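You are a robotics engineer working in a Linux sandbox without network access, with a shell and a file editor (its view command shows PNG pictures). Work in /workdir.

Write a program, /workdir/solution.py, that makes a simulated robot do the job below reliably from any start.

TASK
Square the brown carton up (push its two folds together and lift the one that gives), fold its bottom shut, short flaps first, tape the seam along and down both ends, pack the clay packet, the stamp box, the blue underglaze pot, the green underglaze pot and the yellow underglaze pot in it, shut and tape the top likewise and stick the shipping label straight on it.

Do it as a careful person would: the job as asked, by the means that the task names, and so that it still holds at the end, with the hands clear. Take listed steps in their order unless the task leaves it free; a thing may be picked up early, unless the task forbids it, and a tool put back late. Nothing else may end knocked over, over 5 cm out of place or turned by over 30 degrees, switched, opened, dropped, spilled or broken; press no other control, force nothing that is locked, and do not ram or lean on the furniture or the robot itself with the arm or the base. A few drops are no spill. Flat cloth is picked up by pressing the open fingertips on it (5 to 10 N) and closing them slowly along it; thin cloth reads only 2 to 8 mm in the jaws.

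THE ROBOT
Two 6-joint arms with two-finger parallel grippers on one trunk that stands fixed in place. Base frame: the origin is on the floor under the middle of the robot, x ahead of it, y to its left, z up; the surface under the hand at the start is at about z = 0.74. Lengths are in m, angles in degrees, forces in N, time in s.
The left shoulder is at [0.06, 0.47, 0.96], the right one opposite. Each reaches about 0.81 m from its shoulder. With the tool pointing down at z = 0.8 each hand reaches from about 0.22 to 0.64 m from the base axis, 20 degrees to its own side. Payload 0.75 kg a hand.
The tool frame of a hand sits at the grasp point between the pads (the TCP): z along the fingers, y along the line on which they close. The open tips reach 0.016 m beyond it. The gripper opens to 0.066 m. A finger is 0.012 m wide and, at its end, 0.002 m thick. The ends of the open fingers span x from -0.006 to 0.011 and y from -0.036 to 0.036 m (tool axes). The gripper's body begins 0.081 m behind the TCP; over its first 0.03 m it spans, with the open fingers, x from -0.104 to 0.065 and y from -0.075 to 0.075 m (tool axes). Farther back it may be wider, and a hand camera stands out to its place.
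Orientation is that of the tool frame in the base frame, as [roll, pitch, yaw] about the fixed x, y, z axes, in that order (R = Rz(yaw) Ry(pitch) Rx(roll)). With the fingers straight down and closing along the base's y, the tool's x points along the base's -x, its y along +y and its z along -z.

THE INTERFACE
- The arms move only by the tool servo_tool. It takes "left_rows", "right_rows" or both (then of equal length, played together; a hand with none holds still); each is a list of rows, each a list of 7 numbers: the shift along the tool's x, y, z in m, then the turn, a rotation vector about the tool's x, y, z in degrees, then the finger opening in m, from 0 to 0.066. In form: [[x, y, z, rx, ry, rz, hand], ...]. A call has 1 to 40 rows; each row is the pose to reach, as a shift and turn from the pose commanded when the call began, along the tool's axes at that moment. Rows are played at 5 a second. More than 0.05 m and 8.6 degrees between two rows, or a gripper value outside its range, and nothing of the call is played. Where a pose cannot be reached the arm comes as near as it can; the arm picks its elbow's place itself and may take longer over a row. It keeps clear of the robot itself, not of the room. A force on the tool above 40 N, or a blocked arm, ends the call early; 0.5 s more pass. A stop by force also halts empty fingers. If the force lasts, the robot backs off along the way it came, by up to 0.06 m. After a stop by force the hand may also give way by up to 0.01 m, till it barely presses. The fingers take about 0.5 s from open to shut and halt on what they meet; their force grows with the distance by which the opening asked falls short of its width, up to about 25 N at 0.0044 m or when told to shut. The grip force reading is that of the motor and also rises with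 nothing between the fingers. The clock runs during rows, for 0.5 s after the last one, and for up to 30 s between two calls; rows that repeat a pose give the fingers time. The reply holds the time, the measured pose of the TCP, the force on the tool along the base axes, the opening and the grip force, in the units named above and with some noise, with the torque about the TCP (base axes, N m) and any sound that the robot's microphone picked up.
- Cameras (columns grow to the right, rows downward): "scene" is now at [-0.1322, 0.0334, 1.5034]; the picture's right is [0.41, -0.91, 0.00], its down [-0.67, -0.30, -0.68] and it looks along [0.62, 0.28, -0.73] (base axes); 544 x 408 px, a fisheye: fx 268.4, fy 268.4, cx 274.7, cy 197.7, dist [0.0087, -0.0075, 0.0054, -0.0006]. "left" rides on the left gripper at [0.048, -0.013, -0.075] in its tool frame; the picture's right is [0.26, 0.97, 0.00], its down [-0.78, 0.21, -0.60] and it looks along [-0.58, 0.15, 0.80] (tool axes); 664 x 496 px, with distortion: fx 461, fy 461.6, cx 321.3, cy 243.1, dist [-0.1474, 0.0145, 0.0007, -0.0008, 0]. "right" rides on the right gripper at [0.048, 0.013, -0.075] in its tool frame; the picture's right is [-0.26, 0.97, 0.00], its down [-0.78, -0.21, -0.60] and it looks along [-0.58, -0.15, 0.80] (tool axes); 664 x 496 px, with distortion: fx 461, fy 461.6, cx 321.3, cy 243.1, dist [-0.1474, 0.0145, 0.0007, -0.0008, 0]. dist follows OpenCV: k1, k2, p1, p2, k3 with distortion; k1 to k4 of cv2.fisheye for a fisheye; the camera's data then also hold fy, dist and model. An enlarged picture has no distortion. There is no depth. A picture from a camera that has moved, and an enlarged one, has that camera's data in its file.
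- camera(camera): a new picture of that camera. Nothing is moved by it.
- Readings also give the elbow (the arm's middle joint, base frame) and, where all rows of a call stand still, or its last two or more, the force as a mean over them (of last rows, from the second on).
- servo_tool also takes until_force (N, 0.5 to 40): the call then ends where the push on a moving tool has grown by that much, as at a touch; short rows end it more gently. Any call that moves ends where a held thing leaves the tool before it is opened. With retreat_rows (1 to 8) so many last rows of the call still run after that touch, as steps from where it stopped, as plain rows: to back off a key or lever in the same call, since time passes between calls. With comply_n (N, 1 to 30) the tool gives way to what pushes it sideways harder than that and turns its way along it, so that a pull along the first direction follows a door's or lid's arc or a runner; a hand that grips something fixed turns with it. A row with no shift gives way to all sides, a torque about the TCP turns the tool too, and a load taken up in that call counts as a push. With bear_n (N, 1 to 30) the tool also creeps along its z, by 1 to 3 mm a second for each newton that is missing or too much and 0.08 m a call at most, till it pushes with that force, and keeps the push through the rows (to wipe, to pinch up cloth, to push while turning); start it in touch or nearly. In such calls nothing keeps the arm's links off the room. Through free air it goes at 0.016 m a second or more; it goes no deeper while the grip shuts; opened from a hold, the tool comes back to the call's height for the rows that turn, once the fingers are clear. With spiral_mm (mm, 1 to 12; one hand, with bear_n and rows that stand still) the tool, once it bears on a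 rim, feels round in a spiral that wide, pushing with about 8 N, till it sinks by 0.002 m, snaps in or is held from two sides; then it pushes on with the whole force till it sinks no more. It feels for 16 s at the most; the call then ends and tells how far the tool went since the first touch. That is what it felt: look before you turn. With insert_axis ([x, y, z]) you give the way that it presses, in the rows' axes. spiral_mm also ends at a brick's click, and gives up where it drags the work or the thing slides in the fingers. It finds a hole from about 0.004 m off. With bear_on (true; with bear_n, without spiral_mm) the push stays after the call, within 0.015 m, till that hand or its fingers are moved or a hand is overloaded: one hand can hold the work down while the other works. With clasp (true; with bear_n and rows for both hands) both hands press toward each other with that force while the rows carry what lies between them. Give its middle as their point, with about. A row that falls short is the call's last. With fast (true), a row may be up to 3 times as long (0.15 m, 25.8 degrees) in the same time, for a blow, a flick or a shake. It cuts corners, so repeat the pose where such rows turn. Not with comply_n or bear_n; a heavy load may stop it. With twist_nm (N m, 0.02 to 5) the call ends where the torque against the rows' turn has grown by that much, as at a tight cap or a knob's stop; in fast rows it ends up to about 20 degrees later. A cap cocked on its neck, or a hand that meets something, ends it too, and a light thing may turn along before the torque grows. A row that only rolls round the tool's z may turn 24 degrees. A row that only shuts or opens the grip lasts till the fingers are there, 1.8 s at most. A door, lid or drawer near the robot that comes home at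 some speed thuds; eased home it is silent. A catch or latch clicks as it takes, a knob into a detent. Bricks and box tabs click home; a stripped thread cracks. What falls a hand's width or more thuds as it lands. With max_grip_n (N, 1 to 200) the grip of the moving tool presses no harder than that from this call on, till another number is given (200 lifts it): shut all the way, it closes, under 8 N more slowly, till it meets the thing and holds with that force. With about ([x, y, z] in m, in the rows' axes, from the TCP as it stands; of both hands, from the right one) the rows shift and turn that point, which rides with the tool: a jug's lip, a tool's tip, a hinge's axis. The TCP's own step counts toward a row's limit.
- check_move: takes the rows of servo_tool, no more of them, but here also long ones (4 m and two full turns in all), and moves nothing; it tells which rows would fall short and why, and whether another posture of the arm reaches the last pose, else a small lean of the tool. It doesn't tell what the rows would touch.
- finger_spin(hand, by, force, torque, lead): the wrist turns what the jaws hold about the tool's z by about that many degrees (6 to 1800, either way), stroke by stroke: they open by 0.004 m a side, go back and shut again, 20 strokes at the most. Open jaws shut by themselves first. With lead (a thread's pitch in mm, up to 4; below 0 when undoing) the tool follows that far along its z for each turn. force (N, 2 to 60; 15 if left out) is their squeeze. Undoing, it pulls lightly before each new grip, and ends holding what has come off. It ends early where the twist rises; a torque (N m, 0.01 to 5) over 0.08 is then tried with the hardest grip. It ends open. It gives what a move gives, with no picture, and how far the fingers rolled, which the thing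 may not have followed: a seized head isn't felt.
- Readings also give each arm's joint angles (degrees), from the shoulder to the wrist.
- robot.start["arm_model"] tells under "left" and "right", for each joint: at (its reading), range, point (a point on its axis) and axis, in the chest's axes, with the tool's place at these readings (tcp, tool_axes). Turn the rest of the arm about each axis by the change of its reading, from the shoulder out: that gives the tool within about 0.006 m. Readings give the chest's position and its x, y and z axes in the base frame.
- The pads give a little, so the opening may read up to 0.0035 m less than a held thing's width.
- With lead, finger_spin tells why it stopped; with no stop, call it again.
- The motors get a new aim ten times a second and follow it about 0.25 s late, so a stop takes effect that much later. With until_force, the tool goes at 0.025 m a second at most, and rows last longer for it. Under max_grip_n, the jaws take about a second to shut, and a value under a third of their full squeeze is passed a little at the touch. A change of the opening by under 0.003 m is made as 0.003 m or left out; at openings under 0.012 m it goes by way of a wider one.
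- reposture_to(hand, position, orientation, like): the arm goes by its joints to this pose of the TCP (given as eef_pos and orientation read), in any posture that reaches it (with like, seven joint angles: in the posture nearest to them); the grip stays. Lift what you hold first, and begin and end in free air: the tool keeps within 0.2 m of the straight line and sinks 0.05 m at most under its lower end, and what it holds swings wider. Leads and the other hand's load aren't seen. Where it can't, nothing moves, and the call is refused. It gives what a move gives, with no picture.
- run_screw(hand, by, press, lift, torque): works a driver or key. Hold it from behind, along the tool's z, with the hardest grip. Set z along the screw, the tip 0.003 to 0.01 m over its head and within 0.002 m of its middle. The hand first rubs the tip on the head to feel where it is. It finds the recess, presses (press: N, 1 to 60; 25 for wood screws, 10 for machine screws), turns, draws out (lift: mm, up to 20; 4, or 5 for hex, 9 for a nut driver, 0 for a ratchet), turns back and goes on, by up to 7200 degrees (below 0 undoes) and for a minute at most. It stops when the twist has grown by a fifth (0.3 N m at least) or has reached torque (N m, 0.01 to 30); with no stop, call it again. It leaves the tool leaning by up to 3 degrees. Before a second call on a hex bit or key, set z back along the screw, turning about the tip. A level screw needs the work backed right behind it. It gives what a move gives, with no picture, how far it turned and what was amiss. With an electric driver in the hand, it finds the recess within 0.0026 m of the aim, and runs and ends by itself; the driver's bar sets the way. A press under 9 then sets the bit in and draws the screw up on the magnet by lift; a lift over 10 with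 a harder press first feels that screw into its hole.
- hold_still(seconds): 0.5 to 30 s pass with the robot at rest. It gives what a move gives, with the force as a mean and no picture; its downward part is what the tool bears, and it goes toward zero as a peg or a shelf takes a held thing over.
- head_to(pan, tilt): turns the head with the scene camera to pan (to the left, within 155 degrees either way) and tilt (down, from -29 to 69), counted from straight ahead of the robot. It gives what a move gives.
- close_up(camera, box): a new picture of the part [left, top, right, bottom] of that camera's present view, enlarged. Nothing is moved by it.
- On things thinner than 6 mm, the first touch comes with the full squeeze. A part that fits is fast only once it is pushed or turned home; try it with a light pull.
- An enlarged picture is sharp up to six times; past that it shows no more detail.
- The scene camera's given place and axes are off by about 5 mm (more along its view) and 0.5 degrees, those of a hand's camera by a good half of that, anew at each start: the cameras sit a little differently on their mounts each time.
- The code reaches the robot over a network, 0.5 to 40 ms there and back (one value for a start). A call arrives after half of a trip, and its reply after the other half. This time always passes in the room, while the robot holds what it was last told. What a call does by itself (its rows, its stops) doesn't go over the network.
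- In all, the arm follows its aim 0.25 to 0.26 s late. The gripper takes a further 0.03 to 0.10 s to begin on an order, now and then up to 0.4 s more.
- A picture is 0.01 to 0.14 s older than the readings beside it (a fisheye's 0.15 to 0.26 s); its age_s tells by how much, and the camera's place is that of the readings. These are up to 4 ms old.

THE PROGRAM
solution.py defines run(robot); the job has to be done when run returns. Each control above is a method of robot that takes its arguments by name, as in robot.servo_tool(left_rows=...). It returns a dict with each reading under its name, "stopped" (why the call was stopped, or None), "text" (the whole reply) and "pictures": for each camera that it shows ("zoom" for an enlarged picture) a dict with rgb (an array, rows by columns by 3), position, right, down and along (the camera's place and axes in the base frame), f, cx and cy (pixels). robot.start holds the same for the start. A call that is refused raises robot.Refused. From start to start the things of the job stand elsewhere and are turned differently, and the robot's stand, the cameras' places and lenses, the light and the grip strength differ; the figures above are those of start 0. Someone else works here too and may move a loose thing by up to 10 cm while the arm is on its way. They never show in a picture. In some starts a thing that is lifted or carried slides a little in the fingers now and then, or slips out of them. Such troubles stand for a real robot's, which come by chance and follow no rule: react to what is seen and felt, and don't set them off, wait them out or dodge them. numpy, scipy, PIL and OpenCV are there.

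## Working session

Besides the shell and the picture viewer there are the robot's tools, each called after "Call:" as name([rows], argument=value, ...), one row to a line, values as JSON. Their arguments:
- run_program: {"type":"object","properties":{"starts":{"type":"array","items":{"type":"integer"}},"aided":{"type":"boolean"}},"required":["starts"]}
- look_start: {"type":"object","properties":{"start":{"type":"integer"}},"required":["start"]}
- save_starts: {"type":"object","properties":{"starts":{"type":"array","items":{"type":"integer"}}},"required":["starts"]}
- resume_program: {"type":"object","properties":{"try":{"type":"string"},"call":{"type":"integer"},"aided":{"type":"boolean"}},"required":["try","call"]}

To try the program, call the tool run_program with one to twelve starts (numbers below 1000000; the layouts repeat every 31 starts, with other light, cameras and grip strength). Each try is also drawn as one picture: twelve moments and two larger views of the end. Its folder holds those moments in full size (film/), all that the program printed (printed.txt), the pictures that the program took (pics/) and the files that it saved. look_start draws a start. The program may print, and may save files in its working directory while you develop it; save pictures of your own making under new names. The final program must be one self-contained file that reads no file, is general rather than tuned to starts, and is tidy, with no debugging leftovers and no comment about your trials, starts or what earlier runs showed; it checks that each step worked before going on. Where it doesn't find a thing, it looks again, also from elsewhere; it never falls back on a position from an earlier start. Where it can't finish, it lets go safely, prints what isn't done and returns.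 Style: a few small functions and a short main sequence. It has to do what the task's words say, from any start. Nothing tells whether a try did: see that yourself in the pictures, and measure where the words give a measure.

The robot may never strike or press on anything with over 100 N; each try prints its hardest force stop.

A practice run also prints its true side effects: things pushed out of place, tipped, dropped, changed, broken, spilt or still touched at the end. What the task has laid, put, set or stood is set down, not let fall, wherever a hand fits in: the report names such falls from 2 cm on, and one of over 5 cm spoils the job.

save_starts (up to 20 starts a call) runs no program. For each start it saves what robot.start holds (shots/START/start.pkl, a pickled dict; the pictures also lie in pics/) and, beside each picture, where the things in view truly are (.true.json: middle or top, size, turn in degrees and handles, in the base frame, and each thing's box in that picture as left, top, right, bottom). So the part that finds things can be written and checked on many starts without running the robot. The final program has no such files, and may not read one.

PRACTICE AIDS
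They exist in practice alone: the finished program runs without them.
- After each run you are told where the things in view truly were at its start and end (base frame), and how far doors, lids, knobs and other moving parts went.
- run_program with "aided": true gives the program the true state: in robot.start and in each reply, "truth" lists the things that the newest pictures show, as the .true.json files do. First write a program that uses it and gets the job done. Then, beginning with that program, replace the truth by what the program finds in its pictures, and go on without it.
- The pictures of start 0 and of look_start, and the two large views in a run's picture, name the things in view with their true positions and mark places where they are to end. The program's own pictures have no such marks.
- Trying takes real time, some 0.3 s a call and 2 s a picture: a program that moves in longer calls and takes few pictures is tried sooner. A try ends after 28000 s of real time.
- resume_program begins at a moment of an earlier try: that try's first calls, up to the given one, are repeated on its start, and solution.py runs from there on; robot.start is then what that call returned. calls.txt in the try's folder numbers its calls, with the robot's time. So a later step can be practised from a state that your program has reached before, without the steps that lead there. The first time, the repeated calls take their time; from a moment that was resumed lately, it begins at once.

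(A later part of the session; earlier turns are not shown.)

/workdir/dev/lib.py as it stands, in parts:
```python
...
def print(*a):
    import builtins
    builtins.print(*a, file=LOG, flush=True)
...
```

```bash
cd /workdir; cat dev/p2_moves.py dev/p3_flaps.py dev/p5_items.py
```

```text
# ---------------------------------------------------------------- moving the upright carton

LENGTH, WIDTH, HEIGHT, FLAP, BOARD = 0.22, 0.15, 0.104, 0.075, 0.0035
DIAGONAL, SLANT = 0.1383, 34.7
CLASP_DEPTH = 0.066

# The upright carton: the middle of its upper rim, the way along the seam (to the left) and the way across it.
Box = namedtuple('Box', 'top t s')


def box_at(top, degrees):
    return Box(top, heading(degrees), heading(degrees - 90))


def together(steps):
    return {arm: [step[arm] for step in steps] for arm in steps[0]}


def clasp(bot, centre, direction, roll, force=0, gap=0.0, tilt=6):
    """The open jaws astride two opposite corners; at roll 0 the cameras are up, at -180 down."""
    ways = {}
    for arm in bot.arms:
        out = heading(direction) * arm.sign
        R = rot(np.cross(out, Z), tilt) @ rot(heading(direction), roll) @ frame(-out, x=Z)
        ways[arm] = at_tip(centre + out * (DIAGONAL - 0.02 + gap), R, 0.04, -out * force)
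    return ways


def along_short_flaps(bot, box, angle, radius, opening, lift=0):
    """Each hand along a short flap that leans outward by angle, the flap between its jaws."""
    ways = {}
    for arm in bot.arms:
        out = box.t * arm.sign
        along = Z * cos(angle) + out * sin(angle)
        ways[arm] = Way(box.top - Z * 0.004 + out * LENGTH / 2 + along * radius, frame(-along, x=-box.s), opening, Z * lift)
    return ways


def only(arms, ways):
    return {arm: ways[arm] for arm in arms}


def pinch_short_flaps(bot, arms, box, angle):
    bot.swing(only(arms, along_short_flaps(bot, box, angle, 0.14, OPEN)))
    bot.fly(only(arms, along_short_flaps(bot, box, angle, 0.055, OPEN)), 0.1)
    bot.move({arm: [Way(grip=grip) for grip in (0.045, 0.03, 0.02, 0.012, 0, 0, 0)] for arm in arms})


def bend_short_flaps(bot, box, start, end):
    bot.move(together([along_short_flaps(bot, box, angle, 0.055, 0) for angle in np.linspace(start, end, 6)]), 0.06)


def drag(bot, box, goal, lift):
    """Move the carton by its upright short flaps."""
    turn = azimuth(goal.t) - azimuth(box.t)
    path = [box_at(box.top + (goal.top - box.top) * k + Z * 0.003, azimuth(box.t) + turn * k) for k in np.linspace(0, 1, 5)]
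    bot.move(together([along_short_flaps(bot, at, 0, 0.055, 0, lift) for at in path] + [along_short_flaps(bot, goal, 0, 0.055, 0)]), 0.06)


def let_go_of_short_flaps(bot, arms, box, angle):
    bot.move(only(arms, together([along_short_flaps(bot, box, angle, radius, opening)
                                  for radius, opening in ((0.055, 0.02), (0.055, 0.04), (0.055, 0.06), (0.14, 0.06))])), 0.1)


# ---------------------------------------------------------------- the flaps

def hook(arm, hinge, way, angle, radius, R, opening, force, gap):
    """The jaws astride a flap that is bent toward way by angle, the hind fingertip gap behind its middle."""
    behind = Z * sin(angle) - way * cos(angle)
    ahead = R[:, 1] * np.sign(R[:, 1] @ way)
    tip = hinge + (Z * cos(angle) + way * sin(angle)) * radius + behind * gap
    return arm.touch(tip + ahead * opening / 2, R, opening, -behind * force)


def on_short_flaps(bot, box, angle, radius, slope, opening, force=0, gap=0.004):
    hinge = box.top - Z * 0.004 + box.s * 0.008
    return {arm: hook(arm, hinge + box.t * arm.sign * LENGTH / 2, -box.t * arm.sign, angle, radius,
                      rot(box.t, -6) @ frame(sloped(-box.t * arm.sign, slope), x=-box.s), opening, force, gap)
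            for arm in bot.arms}


def on_long_flaps(bot, box, side, angle, radius, slope, opening, force=0, gap=0.004):
    return {arm: hook(arm, box.top + box.s * arm.sign * WIDTH / 2 + box.t * arm.sign * 0.012, box.s * arm.sign * side, angle, radius,
                      frame(sloped(-box.t * arm.sign, slope), x=box.t), opening, force, gap)
            for arm in bot.arms}


def spread_long_flaps(bot, box, angle, seconds):
    """Bend both long flaps outward; they stay at about half that angle."""
    bot.swing(on_long_flaps(bot, box, 1, 0, 0.125, 60, 0.06, gap=0.028))
    bot.fly(on_long_flaps(bot, box, 1, 0, 0.052, 60, 0.06, gap=0.028))
    bot.move(together([on_long_flaps(bot, box, 1, a, 0.052, 60, 0.046, 2, 0) for a in np.linspace(0, angle, 5)]), 0.06)
    bot.call('hold_still', seconds=seconds)
    bot.angles()
    bot.fly(together([on_long_flaps(bot, box, 1, angle * share, radius, 60, 0.05, gap=0.018)
                      for share, radius in ((0.75, 0.052), (0.5, 0.052), (0.3, 0.125))]), 0.1)


def fold_short_flaps(bot, box):
    """Fold both short flaps far into the carton and hold them till they spring back no farther than level."""
    bot.swing(on_short_flaps(bot, box, 0, 0.125, 75, 0.06, gap=0.032))
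    bot.fly(on_short_flaps(bot, box, 0, 0.052, 75, 0.06, gap=0.032))
    bot.move(together([on_short_flaps(bot, box, *pose) for pose in
                       ((0, 0.052, 75, 0.036, 0, 0.016), (0, 0.052, 72, 0.036, 1), (30, 0.052, 70, 0.036, 2), (60, 0.048, 68, 0.03, 2),
                        (90, 0.042, 68, 0.02, 3), (120, 0.04, 76, 0.014, 3), (145, 0.038, 86, 0.014, 4), (170, 0.038, 94, 0.014, 6))]), 0.06)
    bot.call('hold_still', seconds=8)
    bot.angles(); bot.zoom(box.top, .25)
    bot.move(together([on_short_flaps(bot, box, angle, radius, slope, 0.014, 0, 0.012) for angle, radius, slope in
                       ((140, 0.038, 86), (105, 0.035, 76), (40, 0.06, 72), (10, 0.125, 72))]))


def fold_long_flaps(bot, box):
    """Get under both long flaps from outside and fold them shut."""
    outside = on_long_flaps(bot, box, -1, -80, 0.104, 60, 0, gap=0)
    bot.swing({arm: way._replace(p=level(way.p, box.top[2] + 0.125)) for arm, way in outside.items()})
    bot.fly(outside, 0.1)
    bot.move(together([on_long_flaps(bot, box, -1, angle, radius, slope, 0, force) for angle, radius, slope, force in
                       ((-75, 0.06, 60, 0), (-35, 0.056, 60, 0), (0, 0.054, 60, 1), (30, 0.052, 60, 3), (60, 0.05, 58, 4), (92, 0.05, 56, 8))]), 0.06)
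    bot.call('hold_still', seconds=8)
    bot.angles(); bot.zoom(box.top, .25)


def hold_long_flaps(bot, box):
    """The left hand slides along its flap and spreads its fingers over the seam, to hold both flaps down."""
    left, right = bot.arms
    R = frame(sloped(-box.t, 56), x=box.t)
    spot = level(box.top + box.t * 0.08, left.tip()[2])
    bot.move({left: [Way(push=-Z * 3)] + [at_tip(spot + box.s * (0.024 - opening / 2), R, opening) for opening in (0, 0.016, 0.032, 0.048)]}, 0.04)
    bot.move({left: Way(push=-Z * 11)})
    bot.fly({right: [Way(push=ZERO), Way(right.goal.p - box.t * 0.08 + Z * 0.08)]})


# ---------------------------------------------------------------- the goods

# The width is what the jaws take, at the height grasp.
Kind = namedtuple('Kind', 'width length height grasp weight')
POT = Kind(0.042, 0.042, 0.046, 0.038, 0.8)
GOODS = {'stamp box': Kind(0.05, 0.075, 0.032, 0.031, 0.6), 'clay packet': Kind(0.052, 0.085, 0.038, 0.031, 3),
         'yellow pot': POT, 'blue pot': POT, 'green pot': POT}
CARRY_HEIGHT = 0.12

# The way of each just over the carton's floor (along the seam, across it); it pushes the one before to the end wall.
# The flat goods lie at the ends, so that the short flaps have room to fold in.
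PACKING = {'stamp box': [(-0.042, 0.004)], 'clay packet': [(0.028, 0.004), (-0.028, 0.004), (0.05, 0.004)],
           'yellow pot': [(-0.018, 0.004), (0.034, 0.004), (-0.016, 0.004), (-0.016, 0.047)],
           'blue pot': [(-0.004, -0.025), (-0.016, -0.047)], 'green pot': [(0.02, 0.001)]}

# Where one of the goods stands, and the direction of its width.
Place = namedtuple('Place', 'p yaw')


def upright(arm, point, yaw, grip=None):
    """The hand straight down at point, closing along yaw, its camera the way that suits the wrist."""
    toward = azimuth(point - arm.shoulder)
    return Way(point, frame(-Z, heading(toward + 90 + wrap(yaw - toward - 90, 180))), grip)


def travel(bot, arm, way, height):
    """Up to that height, and on it to over way."""
    if arm.goal.p[2] < height - 0.005:
        bot.fly({arm: arm.touch(level(arm.goal.p, height) + arm.goal.R @ Z * TIP, arm.goal.R)})
    bot.swing({arm: way._replace(p=level(way.p, height))})


def pick(bot, name, place, height):
    left, kind = bot.left, GOODS[name]
    way = upright(left, level(place.p, TABLE + kind.grasp), place.yaw, OPEN)
    travel(bot, left, way, height)
    bot.fly({left: way._replace(p=way.p + Z * 0.04)})
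    bot.fly({left: way}, 0.06)
    bot.move({left: [Way(grip=0)] * 6}, max_grip_n=18)
    log('   grip', name, left.width)
    left.hold(kind.weight, ZERO, ZERO)
    bot.fly({left: Way(level(way.p, height))}, 0.12)


def set_down(bot, name, point, height):
    left = bot.left
    bot.move({left: Way(point - Z * 0.002)}, 0.04)
    log('   down', left)
    left.hold(0, ZERO, ZERO)
    bot.move({left: [Way(grip=GOODS[name].width + 0.008)] * 3}, max_grip_n=200)
    bot.fly({left: Way(level(point, height))}, 0.12)


def park(bot, name, place, spot):
    left, height = bot.left, TABLE + CARRY_HEIGHT
    pick(bot, name, place, height)
    way = upright(left, level(spot, TABLE + GOODS[name].grasp), 90)
    travel(bot, left, way, height)
    bot.fly({left: Way(way.p + Z * 0.02)}, 0.1)
    set_down(bot, name, way.p, height)


def pack(bot, name, place, box):
    left, height = bot.left, box.top[2] + 0.12
    pick(bot, name, place, height)
    path = [level(box.top + box.t * t + box.s * s, TABLE + 0.01 + GOODS[name].grasp) for t, s in PACKING[name]]
    travel(bot, left, Way(path[0], frame(-Z, x=-box.s if PACKING[name][0][1] > 0 else box.s)), height)
    bot.fly({left: Way(path[0] + Z * 0.07)}, 0.12)
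    bot.move({left: [Way(point + Z * 0.02) for point in path]}, 0.05)
    log('   in', left)
    set_down(bot, name, path[-1], height)
```

```bash
cd /workdir; for f in e2 e7 e8 e12 e13; do echo "### $f"; cat dev/$f.py; done
```

```text
### e2
def main(b):
    L,R=b.arms; b.look(-12,48); u=-Y; b.quiet=True
    C0=vec(.429,-.042,TABLE); A=C0-u*.113; C=C0+u*.263
    FL=lambda e:frame(sloped(u,e),x=-X); RR=frame(sloped(-u,52),x=-Z)
    tl=lambda p,e=65,push=ZERO:at_tip(p,FL(e),0,push)
    tr=lambda p,push=ZERO:at_tip(p-RR@X*.008,RR,.04,push)
    b.swing({L:tl(A-u*.02+Z*.12),R:tr(C+u*.02+Z*.12)})
    b.fly({L:tl(A-u*.018+Z*.025),R:tr(C+u*.025+Z*.025)},.1)
    b.move({L:tl(A-u*.018+Z*.003,push=-Z*4),R:tr(C+u*.025+Z*.005,-Z*3)},.04)
    zl,zr=L.p[2],R.p[2]
    b.move({L:Way(level(tl(A).p,zl),push=-Z*4+u*9),R:Way(level(tr(C).p,zr),push=-Z*3-u*9)},.04)
    A=level(L.tip(),zl-.0145); pr=level(R.p,zr); A[0]=pr[0]=.429; b.quiet=False
    b.move({L:tl(A,push=-Z*5+u*20),R:Way(pr,push=-u*20-Z*2)},.04)
    arc=lambda th:(u*(cos(th)-1)+Z*(sin(th)-.035))*.147
    ls,rs=[],[]
    for th,F,e,s in ((12,18,65,0),(25,11,62,.015),(45,7,58,.04),(62,5,53,.075),(75,4,49,.105),(86,3,46,.125)):
        d=unit(u*.37+arc(th)); ls.append(tl(A+u*s,e,-Z*2+d*(F+2)));rs.append(Way(pr+arc(th)+u*s,push=-d*F))
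    b.move({L:ls,R:rs},.05); b.angles()
    A=level(A+u*s,TABLE); pr=pr+u*s
    b.move({R:Way(pr+arc(88),push=-Z*9-u*3)}); b.angles()
    roof=lambda th,along:A+u*(along+.147*cos(th))+Z*(.147*sin(th)+.007)
    b.move({L:[tl(A-u*.03+Z*.02,46),tl(A-u*.04+Z*.19,55),tl(roof(88,.07)+Z*.03,60)]},.12); b.angles()
    b.move({L:tl(roof(88,.07),60,-Z*10-u*2)},.04); b.angles(); b.zoom(roof(88,.11),.2)
    b.move({R:[Way(R.goal.p+u*.01+Z*.02,push=ZERO),tr(roof(88,.19)+Z*.02)]}); b.angles()
    b.move({R:tr(roof(88,.19),-Z*11-u*2)},.04); b.angles()
    b.move({L:[tl(roof(88,.07)+Z*.03,60),tl(roof(88,-.15)+Z*.1,60)]},.12); b.angles()
    for top in (135,145,155,165):
        b.move({R:[tr(roof(th,.19),-Z*F-u*F*k) for th,F,k in ((100,10,.25),(112,8,.1),(125,6,0),(135,5,0),(top,4,0))]},.07); b.angles()
        b.zoom(roof(135,.11),.24)
        b.move({R:[tr(roof(th,.19),-Z*F) for th,F in ((135,3),(125,3),(112,3),(100,3),(88,3))]},.07); b.angles()
        b.move({R:tr(roof(85,.19)+Z*.02)}); b.angles()
        th=[t['now'] for k,t in b.truth().items() if 'left wall' in k and 'now' in t][0]
        b.move({R:tr(roof(th,.19)+Z*.02)}); b.move({R:[tr(roof(th,.19),-Z*8),tr(roof(88,.19),-Z*10-u*2)]},.05); b.angles()
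### e7
def main(b):
    L,R=b.arms; b.quiet=True
    b.fly({R:Way(R.goal.p+Z*.05,push=ZERO)}); b.look(-12,48)
    c=vec(.444,-.171,TABLE); f0=-3; f1=45
    def hand(P,az,be,e,grip,r=.05,off=ZERO):
        f=heading(az); H=P-sloped(f,be)*.187+sloped(f,be-90)*.155; z=sloped(f,e)
        return Way(H-z*r+off,frame(z,x=np.cross(f,Z)),grip)
    P0=c+heading(f0)*.131
    w=hand(P0,f0,0,25,.066,.11,-Z*.035)
    b.swing({R:w._replace(p=w.p+Z*.1),L:Way(vec(.3,.4,1.05),DOWN)}); b.fly({R:w,L:Way()}); b.fly({R:hand(P0,f0,0,25,.066,.05,-Z*.018),L:Way()},.06)
    b.move({R:[hand(P0,f0,0,25,.02),hand(P0,f0,0,25,0),Way(),Way()]},.03)
    end=vec(.395,-.05,TABLE); P1=end-heading(f1)*.079
    b.move({R:[hand(P0,f0,15,40,0),hand((P0+P1)/2,(f0+f1)/2,24,52,0),hand(P1,f1+2,26,52,0),hand(P1,f1,27,52,0)]}); b.angles()
    b.move({R:[hand(P1,f1,be,e,0,.05,-Z*dz) for be,e,dz in((35,54,.007),(45,58,.009),(60,62,.009),(75,63,.006),(90,64,0))]})
    b.move({R:[Way(grip=.04),Way()]}); b.fly({R:hand(P1,f1,90,64,.04,.14)}); b.fly({R:Way(R.goal.p-Y*.15)}); b.zoom(end+Z*.13,.25); b.angles()
    b.quiet=False
    def see():
        b.picture('scene'); T=b.truth().get('brown carton inside'); box=box_at(level(T['top'],.927),T['yaw']+180) if T else box_at(level(end,.927),135); b.mem['box']=tuple(box); return box
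    fold_short_flaps(b,see()); b.angles(); box=see(); fold_long_flaps(b,box); hold_long_flaps(b,box); b.angles(); b.zoom(box.top,.2)
### e8

def see(b):
    b.picture('scene'); T=b.truth().get('brown carton inside'); box=box_at(level(T['top'],.927),T['yaw']+180) if T else box_at(vec(.4,-.07,.927),135); b.mem['box']=tuple(box); b.st(box); return box
def main(b):
    b.look(-12,48); b.quiet=True
    spread_long_flaps(b,see(b),55); fold_short_flaps(b,see(b)); box=see(b); fold_long_flaps(b,box); hold_long_flaps(b,box); b.angles(); b.zoom(box.top,.2)
### e12
def main(b):
    L,R=b.arms; b.look(-12,48); b.quiet=True
    b.swing({L:Way(vec(.3,.47,1.05),DOWN),R:Way(vec(.3,-.4,1.05),DOWN)})
    slots=[vec(x,y,0) for y in(.45,.36) for x in(.5,.39,.28)]
    G=true_goods(b)
    for (n,p),s in zip(sorted(G.items(),key=lambda k:-k[1].p[1]),slots): park(b,n,p,s)
    b.swing({L:Way(vec(.22,.3,1.1),DOWN)}); log({k:(mm(v.p),v.yaw) for k,v in true_goods(b).items()}); b.zoom(vec(.4,.4,.76),.25)
    box=true_box(b,.93); c=box.top-Z*CLASP_DEPTH; d=azimuth(box.t)-SLANT; air=vec(.38,-.04,.99); end=level(air,TABLE+CLASP_DEPTH); F=15; b.quiet=False
    b.swing(clasp(b,c+Z*.08,d,12,0,.07)); b.fly(clasp(b,c,d,12,0,.05)); b.move(clasp(b,c,d,12,F),.04); b.zoom(c,.25); b.angles()
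    for p,dd,ro in((c+Z*.04,d,12),(air,100,12),(air,100,-78),(air,100,-168),(end+Z*.03,100,-168),(end,100,-168)):
        if not b.move(clasp(b,p,dd,ro,F)): return
        b.zoom(c+Z*.03,.28); b.angles()
        if norm(L.p-R.p)<.225 and b.last.get("t"): return
    b.fly(together([clasp(b,end,100,-168),clasp(b,end+Z*.01,100,-168,0,.05),clasp(b,end+Z*.12,100,-168,0,.07,30)]),.1); true_box(b); b.angles()
### e13
def main(b):
    L,R=b.arms; b.look(5,50); b.quiet=True
    b.fly({a:Way(a.goal.p+Z*.08) for a in b.arms})
    box=true_box(b,.851,90)
    P=box_at(vec(.36,.06,.851),90)
    pinch_short_flaps(b,b.arms,box,0); drag(b,box,P,.5); bend_short_flaps(b,P,0,85); b.call('hold_still',seconds=5); bend_short_flaps(b,P,85,50)
    let_go_of_short_flaps(b,b.arms,P,50); box=true_box(b,.851,90); spread_long_flaps(b,box,104,5); box=true_box(b,.851,90); b.angles()
    travel(b,L,Way(vec(.25,.25,0),DOWN),1.1); pinch_short_flaps(b,[R],box,50)
    box=true_box(b,.851,90); b.angles(); G=true_goods(b)
    for name in PACKING:
        pack(b,name,G[name],box)
    travel(b,L,Way(vec(.3,.4,0),DOWN),1.0); P=box; box=true_box(b,.851,90); b.angles(); b.zoom(box.top,.2)
    log({k:mm([(v.p-box.top)@box.t,(v.p-box.top)@box.s,v.p[2]]) for k,v in true_goods(b).items()})
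    pinch_short_flaps(b,[L],P,50); bend_short_flaps(b,P,50,0); W=box_at(vec(.4,-.06,.851),138); drag(b,P,W,2); b.angles(); let_go_of_short_flaps(b,b.arms,W,0)
    box=true_box(b,.851,138); b.angles(); fold_short_flaps(b,box); box=true_box(b,.851,138); b.angles(); b.zoom(box.top,.2)
    fold_long_flaps(b,box); hold_long_flaps(b,box); b.angles(); b.zoom(box.top,.2)
```

```bash
cd /workdir; cat tmp/lay.py | head -50; python3 tmp/lay.py; python3 -c "
import cv2; print(cv2.imread('tmp/m.png').shape)"
```

```text
import json,glob,cv2,numpy as np,sys
sys.path.insert(0,'dev')
ims=[]
S=260
def P(p): return (int((0.55-p[1])*S),int((0.95-p[0])*S))
for s in range(31):
    T={}
    for f in glob.glob(f'shots/{s}/pics/*.true.json'):
        t=json.load(open(f)); t=t['things'] if isinstance(t,dict) else t
        for x in t: T[x['name']]=x
    im=np.full((int(.8*S),int(1.25*S),3),255,np.uint8)
    for g in np.arange(-.6,.6,.2): cv2.line(im,P((1,g)),P((0,g)),(220,220,220) if abs(g)>.01 else (150,150,150))
    for g in (.2,.4,.6,.8): cv2.line(im,P((g,1)),P((g,-1)),(220,220,220))
    def box(c,sz,yaw,col,th=1):
        a=np.radians(yaw);u=np.array([np.cos(a),np.sin(a)]);v=np.array([-u[1],u[0]])
        cv2.polylines(im,[np.array([P(np.array(c[:2])+i*u*sz[0]/2+j*v*sz[1]/2) for i,j in((1,1),(1,-1),(-1,-1),(-1,1))])],True,col,th)
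    for k,x in T.items():
        if 'size' not in x or 'centre' not in x: continue
        if k=='brown carton':
            a=np.radians(x['yaw']);u=np.array([np.cos(a),np.sin(a)])
            box(np.array(x['centre'][:2])+u*.075,(.37,.254),x['yaw'],(0,100,180),2); box(x['centre'],(.22,.104),x['yaw'],(0,100,180))
        else: box(x['centre'],x['size'],x['yaw'],(0,0,255) if 'gun' in k else (0,160,0) if any(w in k for w in('pot','clay pack','stamp')) else (90,90,90))
    cv2.putText(im,str(s),(3,15),0,.5,(0,0,0),1); cv2.rectangle(im,(0,0),im.shape[1::-1],(0,0,0))
    ims.append(im)
while len(ims)%5: ims.append(ims[0]*0)
cv2.imwrite('tmp/m.png',np.vstack([np.hstack(ims[r:r+5]) for r in range(0,len(ims),5)]))
(1456, 1625, 3)
```

View /workdir/tmp/m.png

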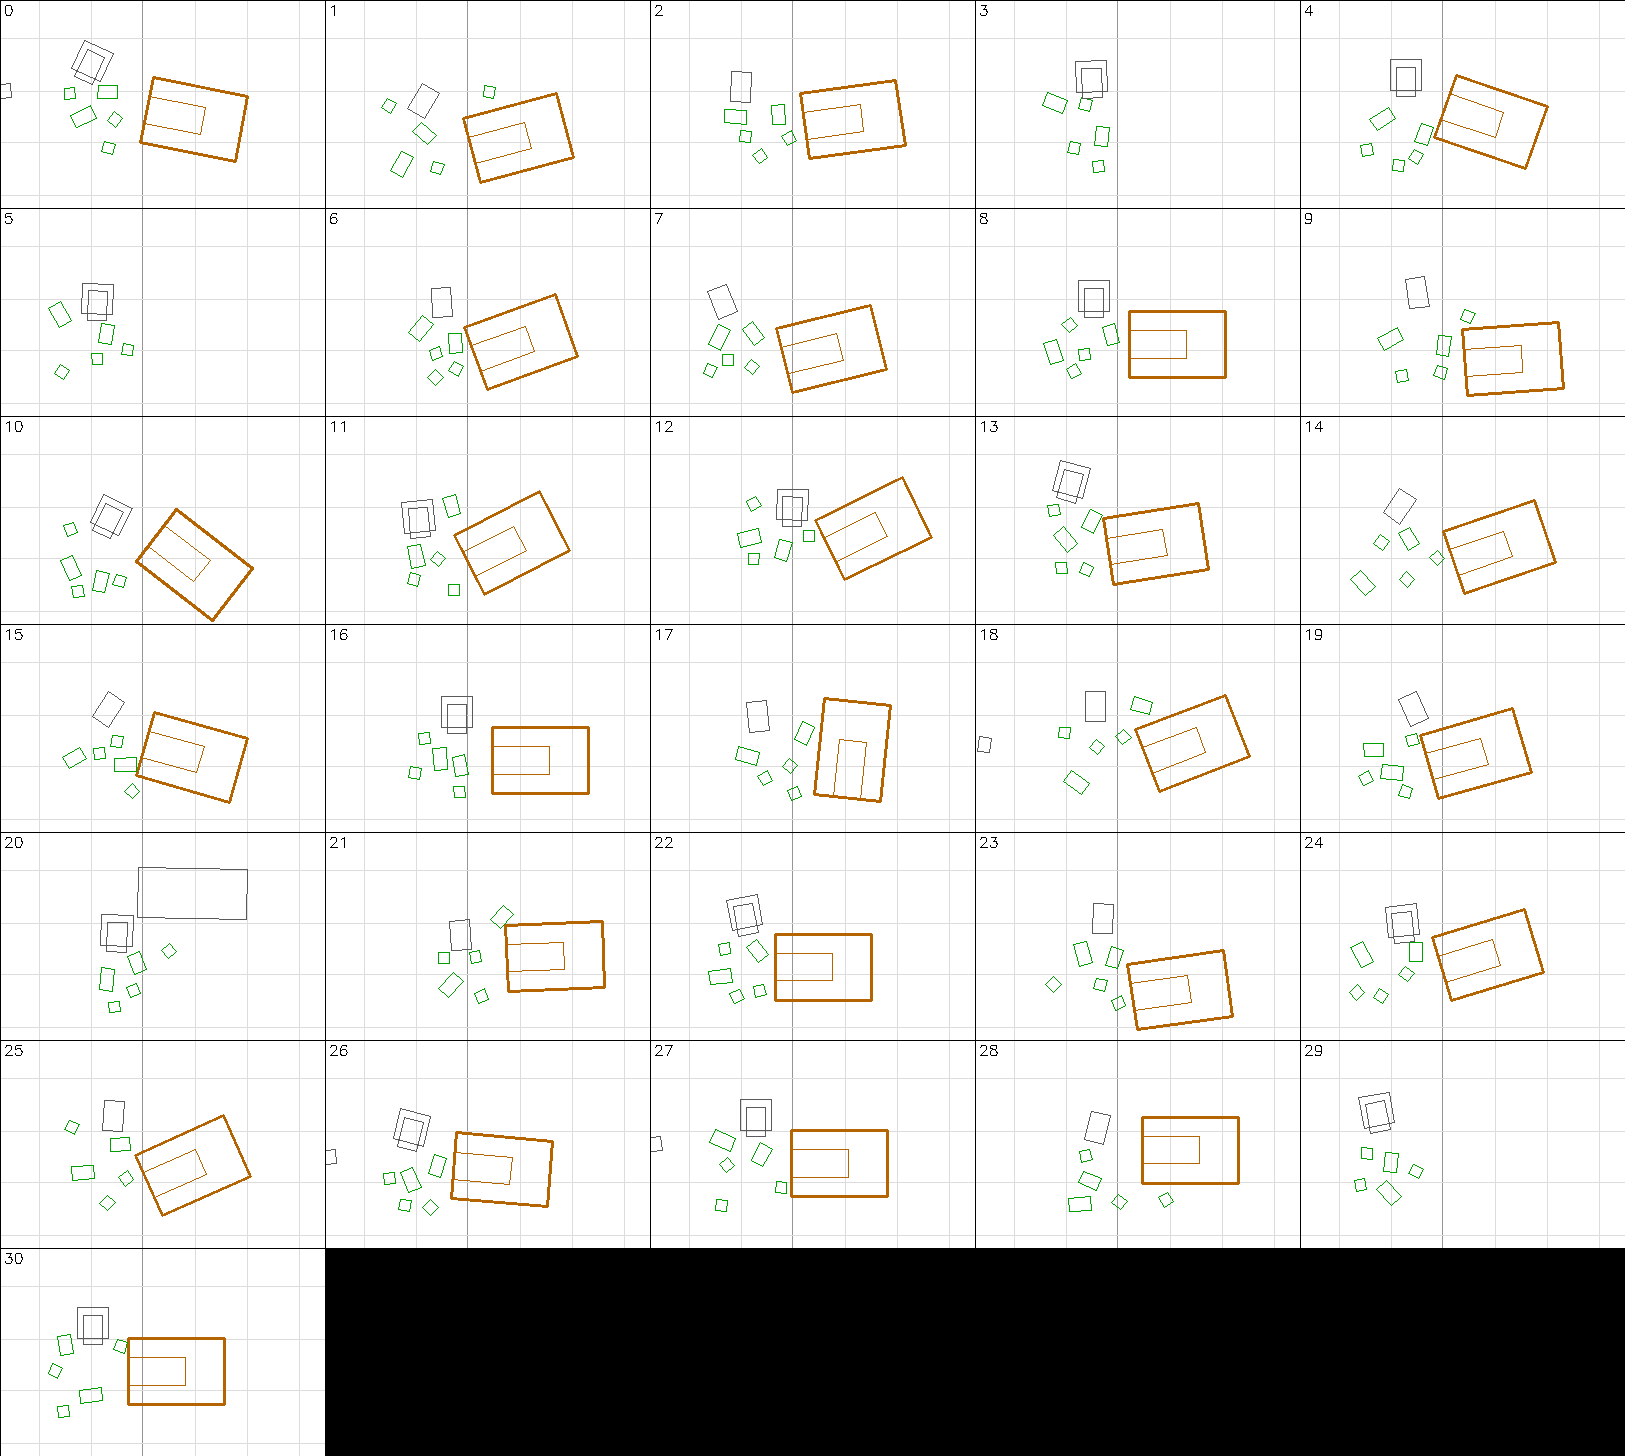

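```bash
cd /workdir; cat tmp/top.py | head -30; python3 tmp/top.py; cp tmp/m.png tmp/top.png; python3 -c "
import cv2; print(cv2.imread('tmp/top.png').shape)"
```

```text
import sys,glob; sys.path.insert(0,'dev')
from all import *
ims=[]
res=.005
xs=np.arange(.95,.15,-res); ys=np.arange(.6,-.8,-res)
P=np.stack(np.broadcast_arrays(xs[:,None],ys[None],TABLE),-1)
for s in range(31):
    pic=loadpic(f'shots/{s}/pics/000_scene.png')
    u=project(pic,P).reshape(len(xs),len(ys),2).astype(np.float32)
    im=cv2.remap(pic['rgb'][...,::-1],u[...,0],u[...,1],cv2.INTER_LINEAR)
    for g in np.arange(-.6,.6,.2): im[::3,int(round((.6-g)/res))]=(255,255,0) if abs(g)<.01 else 255
    for g in (.2,.4,.6,.8): im[int(round((.95-g)/res)),::3]=255
    cv2.putText(im,str(s),(3,15),0,.5,(0,255,255),2); ims.append(im)
while len(ims)%6: ims.append(ims[0]*0)
cv2.imwrite('tmp/m.png',np.vstack([np.hstack(ims[r:r+6]) for r in range(0,len(ims),6)]))
(960, 1680, 3)
```

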